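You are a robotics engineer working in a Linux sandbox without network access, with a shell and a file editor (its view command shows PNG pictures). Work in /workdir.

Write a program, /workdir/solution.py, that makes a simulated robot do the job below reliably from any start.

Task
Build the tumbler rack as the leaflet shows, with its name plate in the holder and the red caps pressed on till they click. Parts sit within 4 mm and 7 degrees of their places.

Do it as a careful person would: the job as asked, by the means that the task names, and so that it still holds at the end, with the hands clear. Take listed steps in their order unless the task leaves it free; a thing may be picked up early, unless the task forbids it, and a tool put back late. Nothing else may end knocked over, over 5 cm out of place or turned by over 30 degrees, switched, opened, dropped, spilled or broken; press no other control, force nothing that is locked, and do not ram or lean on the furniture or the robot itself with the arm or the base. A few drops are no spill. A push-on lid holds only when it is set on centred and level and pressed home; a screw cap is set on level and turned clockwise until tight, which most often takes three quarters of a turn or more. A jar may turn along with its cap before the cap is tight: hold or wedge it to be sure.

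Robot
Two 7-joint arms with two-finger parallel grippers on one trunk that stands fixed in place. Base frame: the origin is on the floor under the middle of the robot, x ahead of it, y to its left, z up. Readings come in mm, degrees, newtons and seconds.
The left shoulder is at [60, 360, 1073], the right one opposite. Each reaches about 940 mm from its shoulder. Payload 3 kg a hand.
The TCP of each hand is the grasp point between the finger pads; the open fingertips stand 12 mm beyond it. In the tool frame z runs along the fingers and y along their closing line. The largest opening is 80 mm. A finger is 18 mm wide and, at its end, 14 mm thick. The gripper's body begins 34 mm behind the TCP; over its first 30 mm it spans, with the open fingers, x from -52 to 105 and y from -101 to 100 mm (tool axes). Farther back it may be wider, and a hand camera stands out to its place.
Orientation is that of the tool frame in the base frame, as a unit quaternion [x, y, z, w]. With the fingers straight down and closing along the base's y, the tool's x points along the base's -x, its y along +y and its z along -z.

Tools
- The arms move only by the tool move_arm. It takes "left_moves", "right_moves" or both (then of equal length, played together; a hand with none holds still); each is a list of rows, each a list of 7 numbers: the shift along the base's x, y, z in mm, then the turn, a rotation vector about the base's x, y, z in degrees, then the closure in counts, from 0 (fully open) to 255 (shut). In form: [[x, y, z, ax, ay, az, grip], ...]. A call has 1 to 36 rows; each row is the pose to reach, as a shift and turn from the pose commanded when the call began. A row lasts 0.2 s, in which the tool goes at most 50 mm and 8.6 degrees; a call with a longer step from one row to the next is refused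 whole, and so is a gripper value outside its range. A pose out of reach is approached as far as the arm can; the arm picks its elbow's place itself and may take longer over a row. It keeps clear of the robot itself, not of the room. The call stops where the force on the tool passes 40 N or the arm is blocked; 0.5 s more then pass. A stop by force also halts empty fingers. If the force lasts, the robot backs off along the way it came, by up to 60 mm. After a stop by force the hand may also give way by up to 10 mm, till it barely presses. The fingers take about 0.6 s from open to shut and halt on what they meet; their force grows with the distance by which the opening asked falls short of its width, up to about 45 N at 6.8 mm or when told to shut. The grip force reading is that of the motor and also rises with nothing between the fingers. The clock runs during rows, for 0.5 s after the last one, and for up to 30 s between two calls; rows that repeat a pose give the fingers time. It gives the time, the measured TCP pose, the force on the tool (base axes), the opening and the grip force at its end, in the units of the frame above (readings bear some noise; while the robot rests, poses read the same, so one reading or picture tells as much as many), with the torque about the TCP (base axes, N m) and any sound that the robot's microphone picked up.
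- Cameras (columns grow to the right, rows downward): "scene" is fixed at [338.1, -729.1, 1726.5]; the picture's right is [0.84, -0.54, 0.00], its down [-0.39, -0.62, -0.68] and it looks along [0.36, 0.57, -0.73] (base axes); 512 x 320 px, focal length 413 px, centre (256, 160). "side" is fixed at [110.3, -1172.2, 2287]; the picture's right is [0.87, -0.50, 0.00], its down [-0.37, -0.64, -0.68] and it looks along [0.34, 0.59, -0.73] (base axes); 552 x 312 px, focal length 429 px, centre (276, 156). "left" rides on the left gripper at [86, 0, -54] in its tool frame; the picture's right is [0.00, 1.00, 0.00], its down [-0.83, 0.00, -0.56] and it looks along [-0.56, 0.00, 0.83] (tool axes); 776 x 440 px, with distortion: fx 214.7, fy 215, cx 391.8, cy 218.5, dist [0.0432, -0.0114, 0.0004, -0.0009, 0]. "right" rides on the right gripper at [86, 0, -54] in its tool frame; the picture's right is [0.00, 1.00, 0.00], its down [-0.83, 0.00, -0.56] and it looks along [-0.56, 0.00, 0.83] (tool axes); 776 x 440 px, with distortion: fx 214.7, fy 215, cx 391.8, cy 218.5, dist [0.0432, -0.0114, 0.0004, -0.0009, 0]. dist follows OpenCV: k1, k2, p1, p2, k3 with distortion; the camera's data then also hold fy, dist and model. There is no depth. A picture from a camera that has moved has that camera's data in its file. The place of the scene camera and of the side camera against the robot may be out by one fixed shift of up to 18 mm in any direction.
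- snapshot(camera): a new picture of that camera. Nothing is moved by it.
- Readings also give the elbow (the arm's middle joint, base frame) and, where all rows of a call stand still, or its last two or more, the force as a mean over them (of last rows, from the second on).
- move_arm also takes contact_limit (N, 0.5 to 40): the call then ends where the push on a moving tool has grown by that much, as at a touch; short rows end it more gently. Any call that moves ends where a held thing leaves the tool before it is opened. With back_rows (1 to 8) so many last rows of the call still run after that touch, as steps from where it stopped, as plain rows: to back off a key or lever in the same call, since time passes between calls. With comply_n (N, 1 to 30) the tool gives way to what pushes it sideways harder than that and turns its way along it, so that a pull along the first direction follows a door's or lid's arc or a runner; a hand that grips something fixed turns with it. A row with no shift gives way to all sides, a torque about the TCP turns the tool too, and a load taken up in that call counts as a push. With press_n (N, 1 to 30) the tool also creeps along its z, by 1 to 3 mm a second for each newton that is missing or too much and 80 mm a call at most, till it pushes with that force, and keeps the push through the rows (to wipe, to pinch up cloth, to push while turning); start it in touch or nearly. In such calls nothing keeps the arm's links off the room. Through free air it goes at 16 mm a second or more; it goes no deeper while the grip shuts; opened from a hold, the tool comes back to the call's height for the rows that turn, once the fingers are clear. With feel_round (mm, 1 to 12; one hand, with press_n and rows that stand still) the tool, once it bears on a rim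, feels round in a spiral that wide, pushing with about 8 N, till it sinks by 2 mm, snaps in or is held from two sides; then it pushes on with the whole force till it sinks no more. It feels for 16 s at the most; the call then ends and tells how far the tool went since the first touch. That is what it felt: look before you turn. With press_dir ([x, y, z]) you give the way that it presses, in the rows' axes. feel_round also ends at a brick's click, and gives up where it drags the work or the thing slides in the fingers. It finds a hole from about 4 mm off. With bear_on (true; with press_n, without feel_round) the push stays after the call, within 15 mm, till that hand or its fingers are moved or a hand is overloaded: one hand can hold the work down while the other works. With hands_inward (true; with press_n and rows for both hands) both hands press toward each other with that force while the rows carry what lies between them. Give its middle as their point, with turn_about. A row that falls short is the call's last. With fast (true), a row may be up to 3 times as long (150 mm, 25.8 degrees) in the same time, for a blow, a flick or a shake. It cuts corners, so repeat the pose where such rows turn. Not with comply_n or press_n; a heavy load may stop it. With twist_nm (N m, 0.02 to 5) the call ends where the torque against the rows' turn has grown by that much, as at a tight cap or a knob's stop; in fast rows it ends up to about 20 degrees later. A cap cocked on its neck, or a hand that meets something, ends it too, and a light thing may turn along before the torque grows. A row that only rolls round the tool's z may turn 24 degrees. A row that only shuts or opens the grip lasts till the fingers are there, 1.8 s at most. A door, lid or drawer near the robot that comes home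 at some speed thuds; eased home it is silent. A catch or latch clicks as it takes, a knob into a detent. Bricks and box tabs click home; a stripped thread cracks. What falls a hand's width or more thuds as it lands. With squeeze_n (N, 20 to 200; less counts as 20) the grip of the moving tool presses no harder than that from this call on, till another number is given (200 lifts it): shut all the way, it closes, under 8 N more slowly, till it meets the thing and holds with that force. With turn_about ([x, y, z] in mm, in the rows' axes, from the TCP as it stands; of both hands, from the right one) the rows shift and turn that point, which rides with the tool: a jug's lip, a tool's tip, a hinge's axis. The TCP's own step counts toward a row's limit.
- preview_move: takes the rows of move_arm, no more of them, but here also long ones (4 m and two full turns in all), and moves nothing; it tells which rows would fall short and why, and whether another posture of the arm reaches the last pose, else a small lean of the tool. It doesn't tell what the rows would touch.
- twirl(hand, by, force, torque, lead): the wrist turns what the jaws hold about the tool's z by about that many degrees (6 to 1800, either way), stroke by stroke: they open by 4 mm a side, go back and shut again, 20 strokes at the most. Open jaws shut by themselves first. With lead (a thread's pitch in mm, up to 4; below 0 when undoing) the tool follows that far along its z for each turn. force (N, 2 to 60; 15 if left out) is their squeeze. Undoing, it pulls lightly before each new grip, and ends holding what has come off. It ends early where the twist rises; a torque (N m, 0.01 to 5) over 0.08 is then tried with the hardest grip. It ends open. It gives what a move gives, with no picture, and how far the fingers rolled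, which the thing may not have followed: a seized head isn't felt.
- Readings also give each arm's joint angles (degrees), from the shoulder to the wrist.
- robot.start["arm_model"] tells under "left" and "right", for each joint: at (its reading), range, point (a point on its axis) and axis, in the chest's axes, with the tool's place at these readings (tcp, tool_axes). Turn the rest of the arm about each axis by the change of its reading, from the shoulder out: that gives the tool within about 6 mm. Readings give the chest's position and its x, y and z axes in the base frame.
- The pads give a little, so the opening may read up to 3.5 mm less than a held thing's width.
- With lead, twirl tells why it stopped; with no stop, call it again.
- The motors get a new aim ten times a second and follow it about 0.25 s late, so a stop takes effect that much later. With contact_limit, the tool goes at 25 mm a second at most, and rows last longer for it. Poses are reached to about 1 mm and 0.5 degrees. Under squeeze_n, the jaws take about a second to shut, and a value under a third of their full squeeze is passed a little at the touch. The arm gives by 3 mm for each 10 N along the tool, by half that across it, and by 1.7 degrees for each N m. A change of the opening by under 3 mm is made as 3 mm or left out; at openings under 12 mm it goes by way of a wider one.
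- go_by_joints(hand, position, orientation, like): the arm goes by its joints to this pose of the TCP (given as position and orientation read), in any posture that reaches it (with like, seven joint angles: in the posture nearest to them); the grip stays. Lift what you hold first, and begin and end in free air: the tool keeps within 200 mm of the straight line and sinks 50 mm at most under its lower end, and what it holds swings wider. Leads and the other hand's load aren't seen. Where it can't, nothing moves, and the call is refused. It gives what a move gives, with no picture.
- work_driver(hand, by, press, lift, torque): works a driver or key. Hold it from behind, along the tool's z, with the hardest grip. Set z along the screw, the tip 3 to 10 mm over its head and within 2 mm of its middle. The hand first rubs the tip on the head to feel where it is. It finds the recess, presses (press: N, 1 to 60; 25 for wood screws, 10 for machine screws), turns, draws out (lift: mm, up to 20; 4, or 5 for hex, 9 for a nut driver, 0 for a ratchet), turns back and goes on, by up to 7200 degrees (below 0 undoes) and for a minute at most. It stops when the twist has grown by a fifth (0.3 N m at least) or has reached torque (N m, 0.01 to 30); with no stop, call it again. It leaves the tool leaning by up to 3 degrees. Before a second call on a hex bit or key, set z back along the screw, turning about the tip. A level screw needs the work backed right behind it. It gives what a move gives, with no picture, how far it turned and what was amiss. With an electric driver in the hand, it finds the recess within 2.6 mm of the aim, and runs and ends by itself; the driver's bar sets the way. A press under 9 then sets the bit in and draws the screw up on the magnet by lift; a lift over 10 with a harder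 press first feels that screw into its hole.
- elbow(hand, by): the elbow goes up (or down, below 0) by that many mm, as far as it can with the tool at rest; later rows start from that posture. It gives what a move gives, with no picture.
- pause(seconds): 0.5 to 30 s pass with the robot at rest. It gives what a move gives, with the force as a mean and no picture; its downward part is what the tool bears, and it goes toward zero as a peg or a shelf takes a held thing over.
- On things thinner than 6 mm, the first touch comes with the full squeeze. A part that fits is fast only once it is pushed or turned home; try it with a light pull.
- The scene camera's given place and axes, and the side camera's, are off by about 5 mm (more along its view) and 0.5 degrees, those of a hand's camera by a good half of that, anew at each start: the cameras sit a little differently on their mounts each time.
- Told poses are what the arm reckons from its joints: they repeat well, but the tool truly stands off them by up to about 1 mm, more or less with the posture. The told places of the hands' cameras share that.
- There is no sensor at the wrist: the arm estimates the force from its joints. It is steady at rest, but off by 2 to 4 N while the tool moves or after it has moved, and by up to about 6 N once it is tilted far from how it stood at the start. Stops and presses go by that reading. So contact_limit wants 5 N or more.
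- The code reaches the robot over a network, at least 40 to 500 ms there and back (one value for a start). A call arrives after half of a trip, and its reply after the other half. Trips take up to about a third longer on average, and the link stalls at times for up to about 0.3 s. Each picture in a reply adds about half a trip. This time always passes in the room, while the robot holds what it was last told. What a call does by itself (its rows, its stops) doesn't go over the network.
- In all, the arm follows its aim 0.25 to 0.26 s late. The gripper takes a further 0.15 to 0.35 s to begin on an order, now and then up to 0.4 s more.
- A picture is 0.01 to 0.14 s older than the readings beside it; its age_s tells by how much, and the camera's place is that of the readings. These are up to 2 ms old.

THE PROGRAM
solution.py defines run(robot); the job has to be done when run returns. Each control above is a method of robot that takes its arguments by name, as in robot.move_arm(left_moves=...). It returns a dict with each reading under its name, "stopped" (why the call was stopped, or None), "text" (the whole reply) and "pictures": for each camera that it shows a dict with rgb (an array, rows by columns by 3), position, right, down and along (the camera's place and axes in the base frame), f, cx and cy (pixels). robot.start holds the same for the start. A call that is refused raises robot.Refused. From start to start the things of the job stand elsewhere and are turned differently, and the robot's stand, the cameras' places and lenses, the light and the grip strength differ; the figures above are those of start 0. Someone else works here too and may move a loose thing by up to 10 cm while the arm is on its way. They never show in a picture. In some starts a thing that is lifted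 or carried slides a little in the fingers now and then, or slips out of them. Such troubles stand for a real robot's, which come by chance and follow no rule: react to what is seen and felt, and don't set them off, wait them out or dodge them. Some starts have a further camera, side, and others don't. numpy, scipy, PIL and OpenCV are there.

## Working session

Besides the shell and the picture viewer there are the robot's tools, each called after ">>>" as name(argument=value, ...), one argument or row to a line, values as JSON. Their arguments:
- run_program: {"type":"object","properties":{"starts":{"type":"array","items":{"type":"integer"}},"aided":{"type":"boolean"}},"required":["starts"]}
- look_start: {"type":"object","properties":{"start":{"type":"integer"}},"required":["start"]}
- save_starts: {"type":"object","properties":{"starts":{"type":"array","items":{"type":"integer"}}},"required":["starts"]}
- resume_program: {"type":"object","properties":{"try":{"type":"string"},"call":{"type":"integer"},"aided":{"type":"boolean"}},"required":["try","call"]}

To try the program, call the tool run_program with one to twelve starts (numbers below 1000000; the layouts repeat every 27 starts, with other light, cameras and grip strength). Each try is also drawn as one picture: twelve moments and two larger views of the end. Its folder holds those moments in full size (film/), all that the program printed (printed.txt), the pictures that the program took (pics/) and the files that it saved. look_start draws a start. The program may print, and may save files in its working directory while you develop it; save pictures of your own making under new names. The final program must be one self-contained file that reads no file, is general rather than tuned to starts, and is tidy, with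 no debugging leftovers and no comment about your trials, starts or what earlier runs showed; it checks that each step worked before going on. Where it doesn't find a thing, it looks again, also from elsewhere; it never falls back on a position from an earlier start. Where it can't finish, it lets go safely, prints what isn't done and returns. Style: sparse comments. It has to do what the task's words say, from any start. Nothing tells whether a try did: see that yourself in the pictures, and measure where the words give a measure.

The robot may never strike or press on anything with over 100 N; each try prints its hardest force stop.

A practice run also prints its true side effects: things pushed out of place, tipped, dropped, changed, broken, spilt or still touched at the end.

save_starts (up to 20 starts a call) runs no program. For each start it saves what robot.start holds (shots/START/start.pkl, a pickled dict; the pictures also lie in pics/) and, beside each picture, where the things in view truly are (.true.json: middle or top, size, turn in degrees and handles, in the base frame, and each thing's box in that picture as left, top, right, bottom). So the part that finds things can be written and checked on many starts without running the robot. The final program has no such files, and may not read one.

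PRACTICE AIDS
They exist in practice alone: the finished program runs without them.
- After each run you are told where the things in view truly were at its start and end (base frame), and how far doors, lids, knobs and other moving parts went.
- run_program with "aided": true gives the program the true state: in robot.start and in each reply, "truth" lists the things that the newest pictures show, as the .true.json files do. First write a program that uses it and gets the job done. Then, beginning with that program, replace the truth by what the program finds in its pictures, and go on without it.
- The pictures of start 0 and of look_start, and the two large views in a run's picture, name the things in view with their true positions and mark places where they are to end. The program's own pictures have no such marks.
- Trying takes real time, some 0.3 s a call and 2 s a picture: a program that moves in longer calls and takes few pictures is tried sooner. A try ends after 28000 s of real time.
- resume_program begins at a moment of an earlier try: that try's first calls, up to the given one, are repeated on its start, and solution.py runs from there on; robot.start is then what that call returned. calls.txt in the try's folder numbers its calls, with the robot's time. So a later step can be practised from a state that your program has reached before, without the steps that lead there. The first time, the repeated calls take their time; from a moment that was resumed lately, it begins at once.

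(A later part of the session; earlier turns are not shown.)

```bash
cd /workdir; cat src/70_plan.py; cat src/50_arms.py
```

```text
# ---------------------------------------------------------------- planning

Grasp = collections.namedtuple("Grasp", "pose width opening cost")  # pose: the tool in the part's frame
Plan = collections.namedtuple("Plan", "hand part grasp seat target next_grasp", defaults=[None] * 3)
STAND_OFF = 55


def skimming(point, heading, pitch):
    """A tool pose above the point, with the lowest corner of its fingertips at that height."""
    return raised(tool_at(point, heading, pitch), 15.3 * np.cos(np.radians(abs(pitch) - 36.2)))


def post_grasps():
    holds = ((82, 0, 22, 0), (82, 0, 12, 1), (91, 0, 9, 3), (80, 5, 16, 2), (78, 11, 10, 4),
             (58, 4, 16, 3), (58, 11, 10, 4), (30, 4, 16, 4), (34, 11, 10, 5))  # height, set back, play, cost
    skews = ((0, 28, 0), (45, 39.6, 3), (25, 37.2, 6), (65, 37.2, 6))  # heading, width, cost
    for side, pitch in itertools.product(range(0, 360, 90), [*range(-70, 71, 10), *wrap(np.arange(90, 271, 20))]):
        for (z, back, play, cost), (skew, width, extra) in itertools.product(holds, skews):
            yield Grasp(tool_at((0, 0, z), side + skew, pitch) @ shift(z=-back), width, width + play,
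                        cost + extra + min(abs(pitch), 90) / 30 + (pitch < 0))
        if abs(pitch) > 80:
            yield Grasp(tool_at((0, 0, 4), side, pitch) @ shift(z=-3), 16, 30, 10)


def cap_grasps():
    for heading, pitch, (rise, opening) in itertools.product(
            range(0, 360, 15), (0, 10, 20, 28, 38, -20, -30, -35, -40, -45, -52), ((1.5, 52), (1.5, 42), (3.2, 44))):
        cost = abs(pitch) / 15 + (pitch < 0) + rise / 2 + (opening < 50)
        yield Grasp(CAP.swung(X * 180) @ skimming((0, 0, rise), heading, pitch), 34, opening, cost + 4)
        for back in (0, 3.5, 6.5) if abs(pitch) > 25 and opening > 42 else (0,):
            yield Grasp(turn(Z * heading) @ skimming((-back * np.sign(pitch), 0, rise), 0, pitch), 34, opening, cost + back ** 2 / 16)
    for heading, back in itertools.product(range(0, 360, 15), (3, 8)):
        for pitch in (-120, -90, -60, 60, 90, 120):
            yield Grasp(tool_at((0, 0, 6), heading, pitch) @ shift(z=-back), 34, 46, 4 + back / 4)
        for roll in (-90, 90):
            yield Grasp(tool_at(CAP.middle, heading, 90) @ upright(0, 0, -back - 5, roll), 15, 25, 5 + back / 4)


def span_grasps(shape, spots, heading, pitches):
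    """Grasps of a flat part from edge to edge, for when it lies on a face."""
    width = shape.size[0 if heading else 2]
    depths = ((0, 0.6 - shape.high[1], 1), (0, -7, 0), (-5, -4, 1), (5, -4, 1), (-10, -7, 2), (10, -7, 2), (-16, -11, 3), (16, -11, 3))
    for face, (x, z), about, pitch, (skew, depth, cost) in itertools.product((-90, 90), spots, (0, 180), pitches, depths):
        frame = shift(x, 0, z) @ turn(X * face) @ turn(Z * (heading + about)) @ turn(X * skew)
        yield Grasp(frame @ skimming((0, 0, depth), 0, pitch), width, width + 8, 4 + cost + abs(pitch) / 20 + abs(x) / 30)


def plate_grasps():
    for (heading, width), pitch in itertools.product(((0, 5), (90, 60), (180, 5), (270, 60)), range(-60, 61, 10)):
        yield Grasp(tool_at((0, 0, 42), heading, pitch), width, width + 16, abs(pitch) / 12 + width / 30)
    for heading, pitch in itertools.product((0, 180), range(0, 360, 20)):
        yield Grasp(tool_at(PLATE.middle, heading, pitch) @ shift(z=-23), 5, 17, 5)
    yield from span_grasps(PLATE, ((0, 25), (-16, 25), (16, 25)), 0, (0, -20, 20, -35, 35))
    yield from span_grasps(PLATE, ((0, 11), (0, 25), (0, 35)), 90, (0, -20, 20, -35, 35, -45, 45))


def panel_grasps(shape):
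    width, top = shape.size[1:]
    for x, heading, pitch in itertools.product((0, -18, 18, -60, 60), (0, 180), range(-40, 41, 10)):
        yield Grasp(tool_at((x, 0, top - 10 + abs(pitch) / 10), heading, pitch), width, 16, abs(pitch) / 12 + abs(x) / 25)
    for point, heading, pitch in itertools.product(face_band(104, 3, top - 3, 26), (0, 180), range(0, 360, 22)):
        yield Grasp(tool_at(point, heading, pitch), width, 16, 5 + abs(point[0]) / 40)
    yield from span_grasps(shape, [(x, top / 2) for x in (0, -18, 18, -58, 58, -77, 77, -96, 96)], 0, (0, -20, 20, -35, 35))


@functools.cache
def grasps(shape):
    """The ways to hold a shape, best first."""
    found = panel_grasps(shape) if shape in PANELS else {POST: post_grasps, CAP: cap_grasps, PLATE: plate_grasps}[shape]()
    palm = hand_boxes(OPEN)[8:]
    return sorted((g for g in found if clearance(placed(g.pose, palm), shape.boxes, 3) > 2), key=lambda g: g.cost)


def from_above(grasp):
    return grasp.pose[2, 2] < -0.15


def ways_round(shape):
    return [turn(Z * yaw) for yaw in range(0, 360, shape.period or 15)]


def way_out(tool):
    """The direction in which open fingers best leave what lies between them."""
    closing = tool[:3, 1]
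    return unit(Z - closing * closing[2]) if abs(closing[2]) < 0.7 and tool[2, 2] < -0.1 else -tool[:3, 2]


def swept(tool, gap, direction):
    return join(placed(moved(tool, direction * by), hand_boxes(gap)) for by in (0, 12, 30, STAND_OFF))


def strain(hand, tool):
    """What a tool pose costs the arm; infinite where it is out of reach."""
    reach = spare_reach(hand, tool)
    if reach < 5 or tool[2, 2] > 0.2 or reach > 400:
        return np.inf
    twist, roll = wrist_angles(hand, tool)
    return 25 / (reach + 3) + 25 / (164 - abs(roll)) + (twist / 90) ** 4 if abs(roll) < 156 and twist < 120 else np.inf


def fingertip_at(point, heading, lean):
    """A tool pose whose shut fingertips touch the point from above."""
    tool = moved(tool_at(point, heading), np.r_[0, 0, 0, lean])
    return tool @ shift(*np.clip(20 * tool[2, :3], -1, 1) * (9, 12, 12.3))


def route(hand, start, goal, body, things, laden):
    """Rows that lead over the things to a goal; a load is kept low, if need be by a way round."""
    def over(vias):
        poses = np.array([start] + way(hand, [start, *vias, goal], 9, 2.6))
        lowest = np.full(len(poses), min(start[2, 3], goal[2, 3])) if low else poses[:, 2, 3].copy()
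        poses[:, 2, 3], heights = 0, lowest.copy()
        boxes = np.array([placed(pose, body) for pose in poses])
        blocked = np.arange(len(poses))
        while len(blocked) and heights.max() < 1100:
            lifted = boxes[blocked]
            lifted[:, :, 0, 2] += heights[blocked, None]
            blocked = blocked[clearances(join(lifted), things, margin).reshape(len(blocked), -1).min(1) < margin]
            heights[blocked] += 8
        heights[[0, -1]] = np.maximum(heights[[0, -1]], (start[2, 3], goal[2, 3]))
        apart = abs(np.subtract.outer(*[np.arange(len(poses))] * 2))
        poses[:, 2, 3] = (heights - 15 * np.maximum(apart - 3, 0)).max(1)
        strained = vias and max(strain(hand, pose) for pose in poses) == np.inf
        return np.inf if strained else (poses[:, 2, 3] - lowest + 40).sum(), list(poses)

    stride, margin = (28, 14) if laden else (45, 22)
    low = laden and max(start[2, 2], goal[2, 2]) < -0.6
    if close_to(start, goal, 15, 8):
        return way(hand, [start, goal])
    halfway = way(hand, [start, goal], 5, 2)
    halfway = halfway[len(halfway) // 2]
    detours = [[moved(halfway, np.r_[x - halfway[0, 3], y, 0])] for x in (640, 720, 800) for y in (-90, 0, 90)]
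    poses = min(map(over, [[], *detours] if low else [[]]), key=lambda option: option[0])[1]
    rows = poses[:1]
    for pose, following in zip(poses[1:], poses[2:]):
        if not close_to(rows[-1], following, stride, 8):
            rows.append(pose)
    return halting(hand, [start, poses[0]], stride) + rows[1:] + poses[-1:] * 2 + way(hand, [poses[-1], goal], stride)


def cheapest(branches, limit=np.inf):
    """The cheapest plan, with its cost, in a tree whose forks are iterators of (added cost, branch)."""
    order = itertools.count()
    queue = [(0.0, next(order), branches)]
    while queue:
        cost, _, branch = heapq.heappop(queue)
        if isinstance(branch, Plan):
            return cost, branch
        for extra, further in branch:
            if cost + extra < limit:
                heapq.heappush(queue, (cost + extra, next(order), further))
    return np.inf, None


class Planner:
    """Finds how to get a part to a seat: straight, by way of the table, or by way of the other hand."""

    def __init__(self, scene, shape, shunned):
        self.scene, self.shape, self.shunned = scene, shape, shunned
        self.solid, self.things = join([scene.ground, scene.rack_boxes()]), join([scene.ground, scene.screens()])
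        self.others = functools.cache(lambda part: join([scene.fixtures] + [p.boxes for p in scene.loose if p is not part]))
        self.free_seats, self.spots, self.takers, self.pushers = map(
            functools.cache, (self.find_seats, self.find_spots, self.find_takers, self.find_pushers))

    def effort(self, hand, tool):
        return strain(hand, tool) + 8 * sum(close_to(tool, pose, 10, 14) for pose in self.shunned[hand])

    def crowding(self, boxes, part):
        if clearance(boxes, self.solid, 2) < 0.3:
            return np.inf
        room = clearance(boxes, self.others(part), 12)
        return (12 - room) ** 2 / 30 if room > 0.5 else np.inf

    def cramp(self, hand, *tools):
        """The cost of bringing the forearm near to things."""
        room = clearance(join(wrist_boxes(hand, tool) for tool in tools), self.things, 28)
        return 28 - room if room > 4 else np.inf

    def picks(self, parts, then):
        def reach(plan):
            tool = plan.part.pose @ plan.grasp.pose
            yield self.effort(plan.hand, tool), room(plan, tool)

        def room(plan, tool):
            boxes = join([swept(tool, plan.grasp.opening, way_out(tool)), swept(tool, plan.grasp.width, Z)])
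            yield self.crowding(boxes, plan.part) + self.cramp(plan.hand, tool), then(plan)

        for part, hand, grasp in itertools.product(parts, HANDS, grasps(self.shape)):
            yield grasp.cost, reach(Plan(hand, part, grasp))

    def hardship(self, parts):
        """The cost of just taking up the easiest of the parts."""
        return cheapest(self.picks(parts, lambda plan: [(0, plan)]))[0]

    def openings(self):
        """The first moves; parts that have fallen on the rack come before the others."""
        parts = self.scene.at_hand(self.shape)
        rack = placed(self.scene.floor, box(-140, 140, -140, 140, 0, 200))
        fallen = [part for part in parts if clearance(part.boxes, rack) < 0]
        return [(0, self.moves(fallen)), (200, self.moves([part for part in parts if part not in fallen]))]

    def moves(self, parts):
        """To take one of the parts, or to shove one that lies badly."""
        lying = [part for part in parts if self.shape is CAP or abs(part.pose[2, 2]) < 0.8]
        hardship = self.hardship(parts)
        shove = cheapest(self.shoves(lying), hardship - 3)[1] if hardship > 9 else None
        yield 0, shove or self.picks(parts, self.onward)
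        yield 100, self.shoves(lying if hardship < np.inf else [])

    def onward(self, plan):
        yield 0, self.to_seats(plan)
        yield 5, self.to_spots(plan)
        yield 12, self.to_other_hand(plan)

    def to_place(self, plan, seat, pose):
        def room(target):
            tool = target @ plan.grasp.pose
            cost = self.crowding(swept(tool, plan.grasp.width + 14, Z), plan.part) + self.cramp(plan.hand, tool)
            yield cost, plan._replace(seat=seat, target=target)

        for target in pose @ ways_round(self.shape) if from_above(plan.grasp) else ():
            swing = abs(wrap(yaw_of(target @ inv(plan.part.pose))))
            yield self.effort(plan.hand, target @ plan.grasp.pose) + swing / 200, room(target)

    def to_seats(self, plan):
        for rank, seat in enumerate(self.free_seats(plan.part)):
            yield 7 * rank ** 0.5, self.to_place(plan, seat, self.scene.floor @ seat.pose)

    def to_spots(self, plan):
        for cost, spot in self.spots(plan.part):
            yield cost, self.to_place(plan, None, spot)

    def find_seats(self, part):
        """The open seats that no other loose part lies across, the farthest first."""
        floor, home = self.scene.floor, SHOULDER["left" if self.shape in PANELS else "right"]
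        seats = [seat for seat in self.scene.open_seats(self.shape)
                 if clearance(placed(floor, grown(seat.boxes, seat.depth * Z)), self.others(part)) > -1]
        return sorted(seats, key=lambda seat: -norm(apply(floor, seat.middle) - home))

    def find_spots(self, part):
        """Free places to stand a part on, each with the cost of taking it on from there."""
        scene, shape = self.scene, self.shape
        spots = []
        for x, y in [(0, 0), *itertools.product((-112, -75, -40, 10), (-290, -240, -195, 190, 240))]:
            middle = scene.floor[:3, 3] + (x, y, 0)
            levels = scene.level(middle + CORNERS * 22)
            for yaw in {POST: (0, 30, 60), CAP: (0,)}.get(shape, ()):
                spot = upright(*middle[:2], levels[0], yaw_of(scene.floor) + yaw)
                if not np.ptp(levels) and clearance(placed(spot, grown(shape.boxes, [22, 22, -1])), scene.screens()) > 0:
                    near_edge = (x < -50) * shape.size[2] / 15
                    spots.append((cheapest(self.picks([Part(shape, spot)], self.to_seats), 25)[0] + near_edge, spot))
        return spots

    def find_takers(self, hand, part):
        """The grasps with which a hand may take a part over, each with the cost of going on with it."""
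        takers = [(grasp.cost + cheapest(self.to_seats(Plan(hand, part, grasp)))[0], grasp)
                  for grasp in itertools.islice(filter(from_above, grasps(self.shape)), 100)]
        return sorted((taker for taker in takers if taker[0] < np.inf), key=lambda taker: taker[0])

    def to_other_hand(self, plan):
        def room(grasp):
            return swept(grasp.pose, min(grasp.width + 20, OPEN), -grasp.pose[:3, 2])

        giver = room(plan.grasp)
        takers = (taker for taker in self.takers(OTHER[plan.hand], plan.part) if clearance(giver, room(taker[1]), 9) > 8)
        for cost, grasp in itertools.islice(takers, 4):
            yield cost, self.meetings(plan._replace(next_grasp=grasp))

    def find_pushers(self, part):
        """The ways to set shut fingertips on a part, best first."""
        length = 28 * X if self.shape is CAP else part.pose[:3, self.shape.size.argmax()] * self.shape.size.max()
        leans = [-pitch * turn(Z * toward)[:3, 1] for pitch in (15, 24, 31, 38, 48) for toward in (-70, -30, 0, 30, 70)] + [0 * Y]
        pushers = []
        for share in (0, -0.25, 0.25):
            above = part.middle + share * length + 300 * Z
            point = above - Z * free_sight(above, -Z[None], part.boxes)
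            for hand, heading, lean in itertools.product(HANDS, range(0, 360, 15), leans):
                tool = fingertip_at(point, heading, lean)
                cost = self.effort(hand, tool) + 4 * abs(share) + norm(lean) / 20
                if cost < np.inf and self.crowding(swept(tool, 0, Z), part) < np.inf:
                    pushers.append((cost, hand, tool))
        return sorted(pushers, key=lambda pusher: pusher[0])

    def shoves(self, parts):
        """Plans that drag a part under the fingertips to where it can be taken."""
        def slide(part, step):
            up = upmost_axis(part.pose)
            steps = np.linspace(0, 1, int(norm(step) / 12) + 2)[:, None] * step
            underside = corners(part.boxes)[:, 2].max() - abs(up @ part.pose[:3, :3]) @ self.shape.size - TABLE
            climbs = np.clip(steps @ up / -up[2], 0, MAT_TOP * (underside > MAT_TOP + 1))[:, None] * Z
            things = join([self.solid, self.others(part)])
            path = join(placed(moved(part.pose, by), self.shape.boxes) for by in steps + climbs)
            if (clearances(things, path, 0) > clearances(things, part.boxes, 0) - 1.5).all():
                for cost, hand, tool in self.pushers(part)[:1]:
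                    yield cost, prospects(part, steps, cost)

        def prospects(part, steps, least):
            target = moved(part.pose, steps[-1])
            flat = rested(self.shape, target, self.scene.level)
            after = Part(self.shape, flat if clearance(placed(flat, self.shape.boxes), self.solid) > -2 else target)
            cost, plan = cheapest((cost, push(Plan(hand, part, Grasp(inv(part.pose) @ tool, 0, 0, 0), target=target), steps))
                                  for cost, hand, tool in self.pushers(part)[:150])
            if plan:
                yield cost - least, ease(plan, after)

        def push(plan, steps):
            tools = [moved(plan.part.pose @ plan.grasp.pose, by) for by in steps]
            if strain(plan.hand, tools[-1]) < np.inf:
                boxes = join(placed(tool, hand_boxes(0)) for tool in tools)
                yield self.crowding(boxes, plan.part) + self.cramp(plan.hand, *tools) / 3, plan

        def ease(plan, after):
            scene = copy.copy(self.scene)
            scene.loose = [part for part in scene.loose if part is not plan.part]
            yield min(Planner(scene, self.shape, self.shunned).hardship([after]) / 3, 10 + abs(after.middle[0] - 680) / 10), plan

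        for part, heading, distance in itertools.product(parts, range(0, 360, 15), (20, 35, 60, 100, 150, 200)):
            step = turn(Z * heading)[:3, 0] * distance
            if (apply(inv(self.scene.corner), part.middle + step)[:2] > 35).all() and (part.middle + step)[0] < 920:
                yield distance / (12 if self.shape is CAP else 50), slide(part, step)

    def meetings(self, plan):
        """Poses in the air at which both hands can hold the part, each coming from its own side."""
        def room(target):
            limbs = [join([placed(target @ pose, hand_boxes(OPEN)[8:]), arm_boxes(hand, target @ pose)]) for hand, pose in holds.items()]
            if clearance(*limbs) > 5 and clearance(join(limbs + [placed(target, self.shape.boxes)]), things) > 25:
                yield 0, plan._replace(target=target)

        holds = {plan.hand: plan.grasp.pose, OTHER[plan.hand]: plan.next_grasp.pose}
        things = self.scene.screens(plan.part)
        square_on = shift(*-self.shape.middle)
        between = apply(holds["left"], -207 * Z) - apply(holds["right"], -207 * Z)
        square_on = turn(Rotation.align_vectors([Y], [between])[0].as_rotvec(degrees=True)) @ square_on
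        y = self.scene.floor[1, 3] - (0 if self.shape in PANELS else 200)
        for z, yaw, roll in itertools.product((950, 1030), (0, -30, 30), range(0, 360, 20)):
            target = upright(680, y, z, yaw) @ turn(Y * roll) @ square_on
            yield sum(self.effort(hand, target @ pose) + 1 + (target @ pose)[2, 2] for hand, pose in holds.items()) / 3, room(target)


# ---------------------------------------------------------------- arms

SHOULDER = {hand: np.array([60.0, 360.0 * side, 1073.0]) for hand, side in SIDE.items()}
FULL_STRETCH = 719.3
OPEN = 80.0
GIVE = 0.66  # mm for each newton of a press
WRIST = join(placed(shift(88) @ turn(Y * angle), box(-43, 43, -50, 128, -18, 18)) for angle in (0, 45, 90, 135))


def wrist_of(hand, tool):
    axis = tool[:3, 2]
    behind = tool[:3, 3] - 207 * axis
    toward = SHOULDER[hand] - behind
    return behind + 88 * unit(toward - axis * (toward @ axis))


def spare_reach(hand, tool):
    return FULL_STRETCH - norm(wrist_of(hand, tool) - SHOULDER[hand])


def elbow_of(hand, wrist):
    span = SHOULDER[hand] - wrist
    return wrist + 0.55 * span + Z * np.sqrt(max(0.0, 393 ** 2 - (0.55 * norm(span)) ** 2))


def wrist_angles(hand, tool):
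    """Estimates of the forearm's twist and of the tool's roll, each from the middle of its range."""
    forearm = unit(tool[:3, 3] - 207 * tool[:3, 2] + 90 * Z - elbow_of(hand, wrist_of(hand, tool)))
    toward, under = -forearm @ tool[:3, :3], unit(forearm * forearm[2] - Z)
    twist = np.arccos(np.clip(tool[:3, 2] @ under / max(norm(toward[:2]), 1e-6), -1, 1))
    return np.degrees(twist), wrap(SIDE[hand] * np.degrees(np.arctan2(toward[1], toward[0])) + 45)


def arm_boxes(hand, tool):
    """Rough boxes round the wrist and the forearm."""
    wrist, behind = wrist_of(hand, tool), tool[:3, 3] - 207 * tool[:3, 2]
    boxes = []
    for a, b, half in ((behind, wrist, 46), (wrist, elbow_of(hand, wrist), 50)):
        along = unit(b - a)
        across = unit(np.cross(along, Z + 1e-3))
        boxes.append([(a + b) / 2, along, across, np.cross(along, across), [norm(b - a) / 2 + 35, half + 20, half]])
    return np.array(boxes)


def wrist_boxes(hand, tool, last_joint=None):
    """The forearm's end, which stands out to one side; the last joint's angle is estimated unless given."""
    x, y, _ = apply(inv(tool), wrist_of(hand, tool))
    return placed(tool @ upright(0, 0, -207, np.degrees(np.arctan2(y, x)) if last_joint is None else -last_joint), WRIST)


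def lean_and_heading(hand, tool):
    """Splits a tool's turn; the heading is counted the way round that the wrist can go."""
    lean = unit(np.cross(-Z, tool[:3, 2])) * np.degrees(np.arccos(np.clip(-tool[2, 2], -1, 1)))
    out = tool[:3, 3] - SHOULDER[hand]
    easy = np.degrees(np.arctan2(out[1], out[0])) - 45 * SIDE[hand]
    about = easy + SIDE[hand] * wrist_angles(hand, tool)[1]
    return np.r_[lean, about + wrap(yaw_of(turn(-lean) @ tool) + 180 - about)]


def way(hand, poses, stride=45.0, twist=8.0):
    """Evenly spaced poses along the legs between the given ones, without the first."""
    steps = []
    for a, b in zip(poses, poses[1:]):
        start, end = (np.r_[pose[:3, 3], lean_and_heading(hand, pose)] for pose in (a, b))
        change = end - start
        count = int(max(norm(change[:3]) / stride, (norm(change[3:6]) + abs(change[6])) / twist)) + 1
        for k in range(1, count + 1):
            at = start + change * k / count
            steps.append(shift(*at[:3]) @ turn(at[3:6]) @ tool_at((0, 0, 0), at[6]))
    return steps


def halting(hand, poses, stride=45.0):
    """Like way, with a halt at each pose so that no corner is cut."""
    legs = [way(hand, leg, stride) for leg in zip(poses, poses[1:]) if not close_to(*leg, 0.5, 0.5)]
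    return [pose for leg in legs for pose in leg + leg[-1:]]


class Arms:
    def __init__(self, robot):
        self.robot, self.reading = robot, robot.start
        self.aim = {hand: self.tool(hand) for hand in HANDS}
        self.opening = {hand: OPEN for hand in HANDS}
        self.clicked = False
        self.sunk = dict.fromkeys(HANDS, 0.0)  # how far a press has left the robot's aim below the tool

    def tool(self, hand):
        pose = shift(*self.reading[hand + "_position"])
        pose[:3, :3] = Rotation.from_quat(self.reading[hand + "_orientation"]).as_matrix()
        return pose

    def gap(self, hand):
        return self.reading[hand + "_finger_gap"]

    def force(self, hand):
        return np.array(self.reading[hand + "_force"])

    def boxes(self, hand):
        return join([placed(self.tool(hand), hand_boxes(self.gap(hand))), arm_boxes(hand, self.tool(hand))])

    def rows(self, hand, poses):
        counts = int(round(255 * (1 - self.opening[hand] / OPEN)))
        rows, spin = [], np.zeros(3)
        for pose in poses:
            step = step_between(self.aim[hand], pose)
            spin = min(step[3:], step[3:] - 360 * unit(step[3:]), key=lambda same, last=spin: norm(same - last))
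            rows.append([*map(float, step[:3]), *map(float, spin), counts])
        return rows

    def call(self, control, **arguments):
        try:
            self.reading = getattr(self.robot, control)(**arguments)
        except self.robot.Refused as refusal:
            raise Setback(f"a move was refused ({refusal})") from refusal
        self.clicked |= bool(re.search("heard:.*(snap|click)", self.reading["text"]))

    def play(self, poses, **options):
        """Runs the poses given for each hand; returns why it stopped early, or None."""
        length = max(len(p) for p in poses.values())
        poses = {hand: p + p[-1:] * (length - len(p)) for hand, p in poses.items()}
        size = 36 if all(close_to(self.aim[hand], pose, np.inf, 160) for hand, p in poses.items() for pose in p) else 20
        for first in range(0, length, size):
            batch = {hand: p[first:first + size] for hand, p in poses.items()}
            self.call("move_arm", **{hand + "_moves": self.rows(hand, p) for hand, p in batch.items()}, **options)
            stopped = self.reading["stopped"]
            LOG.move(self, batch, options)  # DEV
            for hand, p in batch.items():
                lag = step_between(p[-1], self.tool(hand))
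                lost = stopped or norm(lag[:3]) > 2.5 or norm(lag[3:]) > 1.2
                self.aim[hand] = moved(p[-1], lag * (1.0 if lost else 0.3))
                self.sunk[hand] += GIVE * options.get("press_n", 0)
            if stopped:
                return stopped
        return None

    def move(self, hand, *poses, stride=45.0, **options):
        return self.play({hand: way(hand, [self.aim[hand], *poses], stride)}, **options)

    def move_exactly(self, hand, *poses, **options):
        """Moves on from where the tool is read to be, which takes out its standing lag."""
        self.aim[hand] = self.tool(hand)
        return self.move(hand, *poses, **options)

    def withdraw(self, hand, step):
        sunk, self.sunk[hand] = self.sunk[hand], 0.0
        return self.move_exactly(hand, moved(self.tool(hand), step + sunk * Z), stride=45 if sunk else 20)

    def move_both(self, poses):
        return self.play({hand: way(hand, [self.aim[hand], *p]) for hand, p in poses.items()})

    def nudge(self, hand, step, **options):
        return self.move(hand, moved(self.aim[hand], np.asarray(step, float)), **options)

    def grip(self, hand, opening):
        self.opening[hand] = float(np.clip(opening, 0, OPEN))
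        self.play({hand: [self.aim[hand]]})

    def unwind(self, hand):
        """Brings a twisted arm back to its easy posture; the tool ends where it is."""
        if abs(np.array(self.reading[hand + "_joint angles"])[[2, 4]]).max() > 55:
            with contextlib.suppress(Setback):
                self.call("go_by_joints", hand=hand, position=self.reading[hand + "_position"],
                          orientation=self.reading[hand + "_orientation"], like=[0, -5, 0, 135, 0, 50, 0])
            self.aim[hand] = self.tool(hand)
            LOG('  unwound', hand, self.reading[hand + "_joint angles"])  # DEV

    def can_follow(self, hand, poses):
        steps = way(hand, [self.aim[hand], *poses], 250, 40)
        try:
            text = self.robot.preview_move(**{hand + "_moves": self.rows(hand, steps)})["text"]
        except self.robot.Refused as refusal:
            LOG('  refused', refusal)  # DEV
            return False
        if "short" in text: LOG('  preview', len(steps), text[:600])  # DEV
        return "short" not in text
```

```bash
cd /workdir; cat lg.sh; cat src/01_dev.py; cat dev/drops.py; cat dev/cycle.py; cat cfg.json; ls runs | tail -30
```

```text
#!/bin/sh
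# lg.sh run [from to]: brief log ; with range shows moves too
f=$(ls -d /workdir/runs/$1* | head -1)/log.txt
if [ -z "$2" ]; then grep -v -e "view #" -e "^      #" -e register -e "^ plan" -e confirm $f | sed -e 's/  */ /g' -e 's/\[ /[/g' | cut -c1-${W:-230}
else awk -v a=$2 -v b=$3 '/#[0-9]+/{match($0,/#[0-9]+/); n=substr($0,RSTART+1,RLENGTH-1)+0} n>=a&&n<=b' $f | sed -e 's/  */ /g' -e 's/\[ /[/g' -e 's/; the commanded pose.*//' | cut -c1-${W:-250}; fi
import pickle, time, os, traceback  # DEV
np.set_printoptions(suppress=True, precision=1, linewidth=200)  # DEV
class _Log:  # DEV
    n = 0; t0 = time.time(); file = None; robot = None  # DEV
    def start(s, robot):  # DEV
        s.file = open('log.txt', 'w'); s.calls = 0  # DEV
        class Counted:  # DEV
            def __getattr__(c, name):  # DEV
                a = getattr(robot, name)  # DEV
                if not callable(a) or name == 'Refused': return a  # DEV
                def f(*x, **k):  # DEV
                    s.calls += 1; return a(*x, **k)  # DEV
                return f  # DEV
        return Counted()  # DEV
    def move(s, arms, batch, options):  # DEV
        r = arms.reading  # DEV
        extra = [l for l in r['text'].split('\n') if not l.startswith(('left_', 'right_', 'chest', 'time_s', 'left joints', 'right joints', 'stops so'))]  # DEV
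        for h, p in batch.items():  # DEV
            s('      #%d t%.0f' % (s.calls, r['time_s']), h[0], len(p), p[-1][:3, 3], lean_and_heading(h, p[-1])[[0, 1, 3]].round(), 'err', step_between(p[-1], arms.tool(h)), 'F', arms.force(h), 'M', np.round(r[h + '_moment'], 2).tolist() if options else '', 'gap', arms.gap(h), 'q', np.round(r[h + '_joint angles']).astype(int), options or '', ' | '.join(e[:200] for e in extra))  # DEV
    def state(s, scene):  # DEV
        d = {k: v for k, v in scene.__dict__.items() if k not in ('arms', 'seats', 'loose')}  # DEV
        return dict(d, loose=[(p.shape.name, p.pose) for p in scene.loose], filled=[q.filled for q in scene.seats])  # DEV
    def restore(s, scene, d):  # DEV
        d = dict(d); names = {q.shape.name: q.shape for q in scene.seats}  # DEV
        for q, f in zip(scene.seats, d.pop('filled')): q.filled = f  # DEV
        scene.loose = [Part(names[n], p) for n, p in d.pop('loose')]; scene.__dict__.update(d)  # DEV
    def view(s, view, scene):  # DEV
        s('      view #%d' % s.calls, view.hand)  # DEV
        pickle.dump(dict(hand=view.hand, tool=view.tool, camera=view.camera, screens=view.screens, gap=scene.arms.gap(view.hand), picture={k: v for k, v in view.picture.items() if k != 'rgb'}, state=s.state(scene)), open('v%03d.pkl' % s.calls, 'wb'))  # DEV
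    def mark(s, scene):  # DEV
        pickle.dump(s.state(scene), open('m%03d.pkl' % s.calls, 'wb')); s('MARK', s.calls, '%.0f s real' % (time.time() - s.t0))  # DEV
    def __call__(s, *a):  # DEV
        print(*['%.2f' % x if isinstance(x, (float, np.floating)) else ('%s yaw %.1f tilt %.1f' % (x[:3, 3], yaw_of(x), tilt_of(x)) if getattr(x, 'shape', 0) == (4, 4) else x) for x in a], flush=True, file=s.file)  # DEV
LOG = _Log()  # DEV


_cfg = __import__('json').load(open('/workdir/cfg.json'))
_travel, _persist = Builder.travel, Builder.persist
_done, _rng = set(), []
def _dropping(self, hand, goal, felt=0):
    held = self.held.get(hand)
    if held and not _rng: _rng.append(np.random.default_rng(int(self.arms.reading['time_s'] * 100 + self.scene.floor[0, 3] * 1000) + _cfg.get('seed', 0)))
    key = held and (held.shape.name, len(self.scene.open_seats(held.shape)))
    if held and key not in _done and (felt or _rng[0].random() < 0.35):
        _done.add(key)
        if _rng[0].random() < _cfg['drop'].get(key[0], 0):
            rows = self.route(hand, raised(goal, felt))[0]
            k = int(_rng[0].uniform(1, min(_cfg.get('rows', 14), len(rows) * 0.8)))
            arms = self.arms
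            shut = arms.rows(hand, rows[:k + 2]); arms.opening[hand] = arms.gap(hand) + 14
            both = shut[:k] + arms.rows(hand, rows[:k + 2])[k:]
            arms.call('move_arm', **{hand + '_moves': both[:36]}); arms.aim[hand] = arms.tool(hand)
            LOG('DROP', key, k, len(rows), arms.tool(hand) @ held.pose)
            self.check('left the tool')
    _travel(self, hand, goal, felt)
Builder.travel = _dropping
STEPS = [s for s in STEPS if s.name not in _cfg.get('skip', [])]
PATIENCE = 2
def _short(self, action, rounds): _persist(self, action, min(rounds, 18))
Builder.persist = _short


_travel = Builder.travel
_state = dict(n=0, rng=None)
def _dropping(self, hand, goal, felt=0):
    held = self.held.get(hand)
    if held and felt:
        rng = _state['rng'] = _state['rng'] or np.random.default_rng(int(self.arms.reading['time_s'] * 10))
        _state['n'] += 1
        arms = self.arms
        rows = self.route(hand, raised(goal, felt))[0]
        if _state['n'] > 1:
            spot = upright(rng.uniform(650, 760), self.scene.floor[1, 3] + rng.uniform(40, 300), 850, rng.uniform(-100, 10)) @ inv(held.pose)
            if strain(hand, spot) > 5: spot = moved(spot, np.r_[0, 0, 0, 0, 0, 180])
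            if strain(hand, spot) < 5: rows = self.route(hand, spot)[0]
            self.park(OTHER[hand]); self.check(arms.play({hand: rows})); k = 0
            arms.grip(hand, arms.gap(hand) + 14)
        else:
            k = max(1, int(len(rows) * rng.uniform(0.1, 0.5)))
            shut = arms.rows(hand, rows[:k + 3]); arms.opening[hand] = arms.gap(hand) + 14
            arms.call('move_arm', **{hand + '_moves': (shut[:k] + arms.rows(hand, rows[:k + 3])[k:])[:36]}); arms.aim[hand] = arms.tool(hand)
        LOG('DROP', k, len(rows), arms.tool(hand) @ held.pose)
        self.check('left the tool')
    _travel(self, hand, goal, felt)
Builder.travel = _dropping
def _openings(self):
    parts = self.scene.at_hand(self.shape)
    slots = [self.scene.mats['left'] @ s for s in PANEL_SLOTS]
    stray = [p for p in parts if min(norm(p.pose[:3, 3] - s[:3, 3]) for s in slots) > 5]
    return self.moves(stray or parts)
Planner.openings = _openings
def _build(self):
    self.persist(self.survey, 4); self.persist(self.draw_floor_near, 5)
    shape = (WALL, WALL, LOWER)[int(self.arms.reading['time_s'] * 10) % 3]
    while time.time() - LOG.t0 < 1500:
        try: self.advance(shape, 0)
        except (Setback, ValueError) as e:
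            LOG('SETBACK', e, '' if isinstance(e, Setback) else traceback.format_exc()); self.back_off()
Builder.build = _build
{"drop":{"name plate":0.6,"corner post":0.35,"rack wall":0.35,"lower divider":0.5,"upper divider":0.5,"post cap":0.5},"seed":1}
021_start32
021_start48
022_start32
022_start48
023_start39
023_start52
023_start53
023_start59
024_start53
025_start52
026_start0
026_start13
026_start3
026_start7
027_start55
027_start60
027_start64
027_start66
027_start73
027_start74
027_start77
027_start86
028_start11
028_start14
028_start16
028_start18
028_start2
028_start4
028_start8
028_start9
```

```bash
cd /workdir; cat dev/L.py; cat dev/t29.py; cat dev/t38.py; cat dev/ed.py; cat dev/t37.py
```

```text
import glob,pickle,os,time,sys,json
from PIL import Image, ImageDraw
_src=''.join(open(f).read() for f in sorted(glob.glob('/workdir/src/[0-9]*.py')))
open('/workdir/dev/_all.py','w').write(_src)
from _all import *
np.set_printoptions(suppress=True,precision=2,linewidth=200)
from cam import load,stack
def told(p):
    T=np.eye(4); T[:3,:3]=Rotation.from_matrix(np.c_[p['right'],p['down'],p['along']]).as_matrix(); T[:3,3]=p['position']; return T
def toolp(p):
    T=np.eye(4); T[:3,:3]=Rotation.from_quat(p['quat']).as_matrix(); T[:3,3]=p['tcp']; return T
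def draw(view,items,s=2,crop=None,screens=NO_BOXES,flip=True):
    im=Image.fromarray(view.picture['rgb']); im=im.resize((int(im.width*s),int(im.height*s)),Image.BICUBIC); d=ImageDraw.Draw(im)
    for sh,pose in items:
        i=visible_edges(view,sh,pose,screens)
        if not len(i): continue
        t=Trace(view,sh,pose,i,2); m,st=t.misses(pose)
        for (u,v),mm in zip((t.pixels+.5)*s,m): d.rectangle([u-1,v-1,u,v],fill=(0,255,255) if abs(mm)<.8 else (255,0,255))
    if crop is not None: im=im.crop([int(c*s) for c in crop])
    return im.rotate(180) if flip and view.rgb.shape[1]==776 else im
def pic(view):
    p=dict(view.picture); p['position']=view.eye; p['right'],p['down'],p['along']=view.camera[:3,:3].T; return p
def rel(a,b): return step_between(np.eye(4),inv(a)@b)

def dl(run,pat='*'):
    return [dict(pickle.load(open(f,'rb')),file=os.path.basename(f)) for f in sorted(glob.glob('/workdir/runs/%s/d*_%s.pkl'%(run,pat)))]
def truth(s):
    out={}
    for f in glob.glob('/workdir/shots/%d/pics/*.true.json'%s):
        for t in json.load(open(f))['things']: out[(t['name'],tuple(t['centre']) if 'centre' in t else tuple(t.get('top',())))]=t
    return list(out.values())
def grid(ims,out,cols=2,labels=None):
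    W=max(i.width for i in ims);H=max(i.height for i in ims)
    M=Image.new('RGB',(W*cols,H*((len(ims)+cols-1)//cols)))
    for k,i in enumerate(ims):
        i=i.copy()
        if labels: ImageDraw.Draw(i).text((4,2),str(labels[k]),fill=(255,255,0),font_size=18,stroke_width=2,stroke_fill=(0,0,0))
        M.paste(i,((k%cols)*W,(k//cols)*H))
    M.save(out)
def img(d,s=1):
    im=Image.fromarray(d['picture']['rgb']).rotate(180); return im.resize((int(im.width*s),int(im.height*s)),Image.LANCZOS) if s!=1 else im
SURV=[0,4,9,11,13,16,17,18,19,21,23,24]
def mkview(d,mount=None):
    return View(d['picture'],d['tool']@mount if mount is not None else told(d['picture']),join([placed(d['tool'],grown(hand_boxes(d['gap'])[:8],3)),d['other']]))
SHAPES={s.name:s for s in (POST,WALL,LOWER,UPPER,PLATE,CAP)}
def rundir(run): return sorted(glob.glob('/workdir/runs/%s*'%run))[0]
def vlist(run): return sorted(int(os.path.basename(f)[1:-4]) for f in glob.glob(rundir(run)+'/v*.pkl'))
def vw(run,n):
    d=pickle.load(open(rundir(run)+'/v%03d.pkl'%n,'rb'))
    pics=sorted((f for f in glob.glob(rundir(run)+'/pics/*.png')),key=lambda f:int(os.path.basename(f).split('_')[0]))
    vs=vlist(run); f=pics[len(pics)-len(vs)+vs.index(n)]; assert d['hand'] in f
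    v=View(dict(d['picture'],rgb=np.array(Image.open(f).convert('RGB'))),d['camera'],d['screens']); v.hand,v.tool,v.gap,v.state,v.n=d['hand'],d['tool'],d['gap'],d['state'],n
    return v
def mkscene(state,arms=None):
    sc=Scene(arms); LOG.restore(sc,state); return sc
def mark(run,n): return mkscene(pickle.load(open(rundir(run)+'/m%03d.pkl'%n,'rb')))
from L import *
run=sys.argv[1]; pt=np.array([float(x) for x in sys.argv[2].split(',')]); R=float(sys.argv[3]); ims=[]; ns=[int(a) for a in sys.argv[4:]]
for n in ns:
    v=vw(run,n); (u,w),ok=v.project(pt); r=R*215/norm(v.eye-pt)*1.3
    im=Image.fromarray(v.picture['rgb']).crop([int(u-r),int(w-r),int(u+r),int(w+r)]).resize((400,400),Image.BICUBIC).rotate(180); ims.append(im)
grid(ims,'/workdir/v/a.png',3,ns)
from L import *
run,sh,first,k,at=sys.argv[1],eval(sys.argv[2]),int(sys.argv[3]),int(sys.argv[4]),eval(sys.argv[5])
ns=[n for n in vlist(run) if n>=first]; vs=[vw(run,n) for n in ns[:k]]; sc=mkscene(vs[0].state)
space = apply(sc.corner, lattice((0, 0, 0), (470, 1120, 170), 5.0).reshape(-1, 3)); space = space[norm(space[:, :2] - at) < 230]
same=join(p.boxes for p in sc.parts() if p.shape is sh); screens=sc.screens()
ims=[evidence(v,sh.colour,sc.floor,same,screens) for v in vs]
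best=None
for g in likely_poses(sh,vs,ims,space,sc.level):
    print('--')
    for p in g: print(apply(p,sh.middle).round(),p[:3,0],p[:3,2],'room %.0f'%clearance(placed(p,sh.boxes),sc.obstacles()),'col %.2f'%coloured(sh,p,vs,screens))
    if g: best=g[0]
out=[]
for v,e in zip(vs,ims):
    out.append(draw(v,[(sh,best)] if best is not None else [],0.8)); out.append(Image.fromarray(np.uint8(np.clip((e[...,0]+1.5)*100,0,255))).rotate(180).resize(out[-1].size))
grid(out[:6],'../v/a.png',2)
def sub(f,a,b,n=1):
    f='/workdir/src/'+f; s=open(f).read(); assert s.count(a)==n,(f,a,s.count(a)); open(f,'w').write(s.replace(a,b))
def between(f,a,b,new):
    f='/workdir/src/'+f; s=open(f).read(); assert s.count(a)==1,(a,s.count(a)); i=s.index(a); j=s.index(b,i) if b else len(s); open(f,'w').write(s[:i]+new+s[j:])
H,D,G,SH,V,F,A,S,P,B='00_head.py 01_dev.py 10_geom.py 20_shapes.py 30_view.py 40_find.py 50_arms.py 60_scene.py 70_plan.py 80_build.py'.split()
from L import *
CASES=[('025',UPPER,128,(709,-36)),('025',LOWER,50,(722,115)),('025',LOWER,76,(755,174)),('024',WALL,13,(769,64)),('024',WALL,74,(729,220))]
for run,sh,first,at in CASES:
    ns=[n for n in vlist(run) if n>=first]
    for k,r in ((3,230),(5,330),(8,500)):
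        vs=[vw(run,n) for n in ns[:k]]; sc=mkscene(vs[0].state); LOG.file=open('/tmp/l.txt','w'); t=time.time(); sc.find_scattered(sh,vs,np.array(at),r)
        print(run,first,k,'%.0fs'%(time.time()-t),' | '.join(l.strip()[:90] for l in open('/tmp/l.txt')))
        if not sc.missing(sh): break
```

```bash
cd /workdir; W=300 ./lg.sh 028_start8 183 193; echo; W=300 ./lg.sh 028_start16 327 347; echo;  W=300 ./lg.sh 028_start16 396 403; echo; W=300 ./lg.sh 028_start18 316 325
```

```text
 view #183 left
 register left 0.70 0.62 1483 [-0.8 -0.1 -0.2 0.2 -0. -0. ]
 mat left 0.37 427 0.70 [1.9 3. 0. -0. 0. -0.7]
 mat right 0.77 424 0.78 [0.7 0.5 -0. 0. 0. -0.1]
 not rack wall [762. 319.6 747.6] yaw -1.6 tilt 4.3 0.21 446 0.24 0
 not rack wall [764.7 351.2 748.5] yaw -1.1 tilt 0.4 0.29 384 0.47 0
 found rack wall [681.2 158.5 767.6] yaw -45.2 tilt 90.2 0.80 632 0.96 0
PLAN rack wall left 20.97 from [681.2 158.5 767.6] yaw -45.2 tilt 90.2 to [676. 25.3 922.7] yaw 13.6 tilt 46.4 HANDOVER grasp [77. 9.9 39.5] (np.float64(79.0), np.float64(87.0)) [0. -0. 0. -45.] [-42. -15. 0. 11.] 94.37 123.78
 #186 t359 l 9 [707.2 75.8 832.4] [0. -0. -45.] err [0.6 -0.2 -0.3 0.2 0. 0.1] F [-1.6 -0.3 0.5] M gap 80.00 q [3 48 26 87 -25 50 -8] 
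 view #187 left
 confirm rack wall 0.80 126 0.96 [0.7 -0.1 0.2 0.1 0. -0.1]
 #188 t361 l 3 [704.8 72.8 792.7] [4. -4. -45.] err [0.1 0. -0.2 -0.2 -0. 0.1] F [-2.7 2. 1.4] M gap 80.00 q [7 51 21 88 -30 45 -2] 
 #189 t362 l 2 [704.8 72.8 782. ] [4. -4. -45.] err [-0.3 0.1 -0.1 -0.1 -0.1 0.1] F [-1.1 -0.1 2. ] M [-0.19, 0.0, -0.21] gap 80.00 q [8 52 21 88 -31 44 -2] {'contact_limit': 8} 
 #190 t363 l 1 [709.8 77.7 782. ] [4. -4. -45.] err [-0. 0.4 0.1 0.3 0.2 -0.4] F [-1.4 0. 1.5] M [-0.27, -0.07, -0.17] gap 80.00 q [7 52 21 86 -31 45 -3] {'contact_limit': 8} 
 #191 t364 l 1 [711.8 79.7 777.5] [0. -0. -45.] err [0.7 -0.4 4.4 0.1 -0.6 0.2] F [-3.6 2.3 7.9] M [0.05, -0.34, -0.06] gap 80.00 q [4 54 24 85 -27 46 -7] {'contact_limit': 8} 
 #192 t366 l 1 [712.5 79.3 781.9] [0. -1. -45.] err [-0.2 -0.7 0.6 -0.2 -0.1 0.1] F [-0.9 0. 2. ] M gap 9.30 q [4 54 24 85 -27 46 -7] stopped in row 1 (left hand): the force on the tool passed its limit at 40 N (the readings are from after the stop)
SETBACK the fingers missed the rack wall 
 #193 t367 l 1 [712.3 78.6 782.5] [0. -1. -45.] err [0.7 -0.6 0. 0. -0. 0. ] F [-1.4 -0.1 2.8] M gap 22.40 q [4 54 24 85 -27 46 -7] 

 view #327 left
 register left 0.70 0.62 1901 [-0.3 0.3 0.4 0.1 -0.1 -0. ]
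 mat left 0.80 564 0.80 [0.5 -0.5 -0. -0. -0. -0. ]
 mat right 0.90 309 0.90 [-0.5 -0. -0. 0. -0. -0.1]
 found lower divider [713.6 103.5 846.2] yaw -67.1 tilt 90.3 0.84 788 0.96 0
PLAN lower divider left 20.64 from [713.6 103.5 846.2] yaw -67.1 tilt 90.3 to [675.9 30.7 923.3] yaw 13.9 tilt 46.8 HANDOVER grasp [18. 5.3 39. ] (np.float64(78.0), np.float64(86.0)) [1. -0. 0. -67.] [-41. -15. 0. 11.] 118.48 172.59
 #330 t697 l 9 [684.4 71.6 906.2] [1. -0. -67.] err [-0.6 -0.3 0.5 -0.2 -0. 0.1] F [-3. 0.3 -1.7] M gap 79.70 q [3 38 26 93 -20 54 -30] 
 view #331 left
 confirm lower divider 0.87 199 0.94 [0.3 -0.2 0.3 -0. 0.1 0.1]
 #332 t699 l 3 [681. 69.7 872.1] [3. -5. -67.] err [-0.4 -0.3 0.3 -0. 0.3 -0.1] F [-2.2 1.2 -0.5] M gap 79.70 q [6 39 23 97 -26 47 -26] 
 #333 t701 l 2 [681.1 69.7 856. ] [3. -5. -67.] err [0.6 0.1 0.6 0.1 -0.6 -0. ] F [-2.3 -0.1 1.5] M [-0.07, -0.14, 0.06] gap 79.70 q [6 40 22 97 -27 45 -25] {'contact_limit': 8} 
 #334 t702 l 1 [687.5 72.4 856. ] [3. -5. -67.] err [-0.2 0.3 0.7 0.1 -0. -0.1] F [-2.4 0. 4.5] M [-0.19, -0.17, -0.01] gap 79.60 q [6 41 22 96 -26 46 -26] {'contact_limit': 8} 
 #335 t703 l 1 [690. 73.5 851.5] [1. 0. -67.] err [1.2 -1.5 7.6 0.7 -2.1 -0.1] F [-2.3 -0.3 1.7] M [0.0, -0.15, 0.01] gap 79.60 q [5 42 24 93 -24 48 -28] {'contact_limit': 8} stopped in row 1 (left hand): the force on the tool changed by as much as was asked
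SETBACK an arm was stopped 
 #336 t704 l 1 [691.2 72. 859.1] [1. -2. -67.] err [0. 0.1 0.1 0.1 0.1 0. ] F [-1.9 -0.6 1.5] M gap 79.70 q [5 42 24 93 -24 49 -28] 
 #337 t706 l 4 [688.8 71.1 924.1] [1. -2. -67.] err [-0.1 0.2 -1.4 -0.1 0.1 -0. ] F [-2.2 1. -1.5] M gap 79.70 q [4 36 26 93 -21 54 -30] 
MARK 337 1769 s real
PLAN lower divider left 20.80 from [713.8 103.2 846.5] yaw -67.0 tilt 90.2 to [705.8 19.6 1006.3] yaw -47.2 tilt 52.7 HANDOVER grasp [-96. 5.3 39. ] (np.float64(78.0), np.float64(86.0)) [1. 0. -0. -67.] [-34. 21. 0. -51.] 197.53 141.91
 #340 t714 l 5 [640.3 176.3 907.6] [1. 0. -67.] err [-0.7 0.1 -0.5 -0.1 0.2 0. ] F [-0.6 1.5 -1.4] M gap 79.70 q [-8 25 27 114 -16 46 -39] 
 view #341 left
 confirm lower divider 0.53 261 0.62 [-1.5 -3.7 -1.4 -0.3 0.2 -0.2]
 #342 t716 l 3 [643.1 174.5 870.6] [-2. 5. -67.] err [0. -0.8 -0.8 -0. -0.1 0.1] F [-1.1 1. 0.2] M gap 79.70 q [-8 31 27 110 -14 47 -41] 
 #343 t718 l 2 [643.1 174.5 855.6] [-2. 5. -67.] err [-0.2 0.2 0.4 -0. -0.1 0.1] F [-1.1 0. 1.1] M [-0.05, -0.01, 0.14] gap 79.70 q [-8 32 26 110 -15 46 -41] {'contact_limit': 8} 
 #344 t719 l 1 [636.7 171.8 855.6] [-2. 5. -67.] err [-0.1 -0.1 0.1 0.3 0.2 -0.4] F [-1.4 0.9 -0.2] M [-0.01, 0.09, 0.1] gap 79.70 q [-7 32 26 111 -15 46 -40] {'contact_limit': 8} 
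 #345 t720 l 1 [634.1 170.8 851.1] [0. 0. -67.] err [0.4 0.6 0.4 -0.1 0.4 0.2] F [-0.5 1.2 0.3] M [-0.12, 0.09, 0.15] gap 79.70 q [-5 30 24 114 -19 40 -36] {'contact_limit': 8} 
 #346 t722 l 1 [634.2 171. 851.2] [0. 0. -67.] err [0.1 0.3 0.1 -0.1 0.3 0.2] F [-1.1 1.6 0.4] M gap 0.00 q [-5 30 24 114 -19 40 -36] 
SETBACK the fingers missed the lower divider 
 #347 t723 l 1 [634.3 171.1 851.2] [0. 0. -67.] err [0. 0.2 0.2 -0.1 0.2 0.1] F [-0.8 1.7 0.4] M gap 12.90 q [-5 30 24 114 -19 40 -36] 

 #397 t846 l 18 [675.8 71.6 890.2] [19. 0. -100.] err [-0.1 -0.4 -0.1 0. -0.1 0.2] F [-2.5 1.4 0.7] M gap 80.10 q [19 41 13 85 -27 68 -57] 
 view #398 left
 confirm lower divider 0.89 257 0.97 [0.2 -0.6 0. 0.1 0.1 0.1]
 #399 t848 l 2 [678.6 69. 870.5] [20. 6. -99.] err [0.2 -0.2 -0.2 -0.1 -0.1 -0.3] F [-1.8 1.6 -0.3] M gap 80.10 q [20 47 13 78 -25 74 -59] 
 #400 t850 l 2 [676.7 69.3 839.6] [20. 6. -99.] err [0.1 0.3 0.8 0.2 0.2 0.2] F [0. 1.1 1.3] M [-0.09, 0.27, -0.02] gap 80.10 q [20 49 13 78 -25 72 -58] {'contact_limit': 8} 
 #401 t851 l 1 [669.8 70.5 840. ] [20. 6. -99.] err [-0.1 0.5 -0.1 -0.1 -0.2 0.2] F [-0.7 0.8 0.9] M [0.04, 0.24, -0.18] gap 80.10 q [20 48 13 81 -26 70 -57] {'contact_limit': 8} 
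 #402 t853 l 1 [667. 72.4 836. ] [19. 1. -100.] err [1.4 -2.7 5.8 0.1 0.9 0.3] F [-0.4 1.6 2.4] M [-0.12, 0.31, -0.22] gap 80.10 q [20 45 12 85 -28 64 -56] {'contact_limit': 8} stopped in row 1 (left hand): the force on the tool changed by as much as was asked
SETBACK an arm was stopped 
 #403 t854 l 1 [668.4 69.7 841.8] [19. 1. -100.] err [0. 0. -0.1 -0. -0. -0. ] F [-0.8 1.7 2.5] M gap 80.10 q [20 45 12 85 -28 64 -56] 

 #317 t555 l 16 [603.3 322.7 814.1] [-1. -14. -6.] err [0.2 0.2 0.1 -0.1 0.1 -0. ] F [1.2 -0.6 -0.7] M gap 80.00 q [-5 24 6 136 -14 7 8] 
 view #318 left
 confirm lower divider 0.82 265 1.00 [-0.9 -1. 0.8 -0. 0.1 0.1]
 #319 t556 l 1 [601. 317.4 814.4] [4. -14. -5.] err [-0.1 -0.2 0. 0.1 0.2 0.1] F [1.1 -0.3 -0.4] M gap 80.00 q [9 24 -6 136 -20 7 18] 
 #320 t559 l 3 [601. 317.7 764.4] [4. -14. -5.] err [0.4 -0.3 0.2 0.1 0.2 -0.1] F [0.3 -0.1 0.1] M [-0.04, 0.3, 0.3] gap 80.00 q [11 32 -8 133 -21 2 20] {'contact_limit': 8} 
 #321 t560 l 1 [601.7 324.6 764.4] [4. -14. -5.] err [-0.3 0.1 0.1 -0.3 0. -0.1] F [0. -1.3 -0.3] M [0.28, 0.04, 0.04] gap 80.00 q [9 32 -8 134 -21 1 19] {'contact_limit': 8} 
 #322 t561 l 1 [603. 327.3 760.1] [-1. -14. -6.] err [-0.1 -0.6 -0.6 0.2 -0.1 0.3] F [0.2 -1.8 -0.7] M [0.27, -0.07, 0.12] gap 80.00 q [-2 33 2 133 -20 0 14] {'contact_limit': 8} 
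 #323 t563 l 1 [603. 327.1 759.9] [-1. -14. -6.] err [0. 0.3 0.2 0.2 -0.1 0.2] F [0.4 -1.6 -0.7] M gap 77.80 q [-2 33 2 133 -20 0 14] 
 #324 t564 l 3 [603. 327.2 788. ] [-1. -14. -6.] err [0.1 1.1 0. 0.1 -0.2 0.2] F [0.7 -0.6 -0.6] M gap 67.80 q [-4 28 4 135 -19 3 13] stopped in row 3 (left hand): the held thing left the tool
SETBACK the lower divider slipped out 
 #325 t566 l 1 [603.1 328.3 788. ] [-1. -14. -6.] err [0.2 -0.2 0. -0. -0.1 -0. ] F [0.7 -0.7 -0.4] M gap 80.00 q [-4 28 4 135 -19 3 13] 
```

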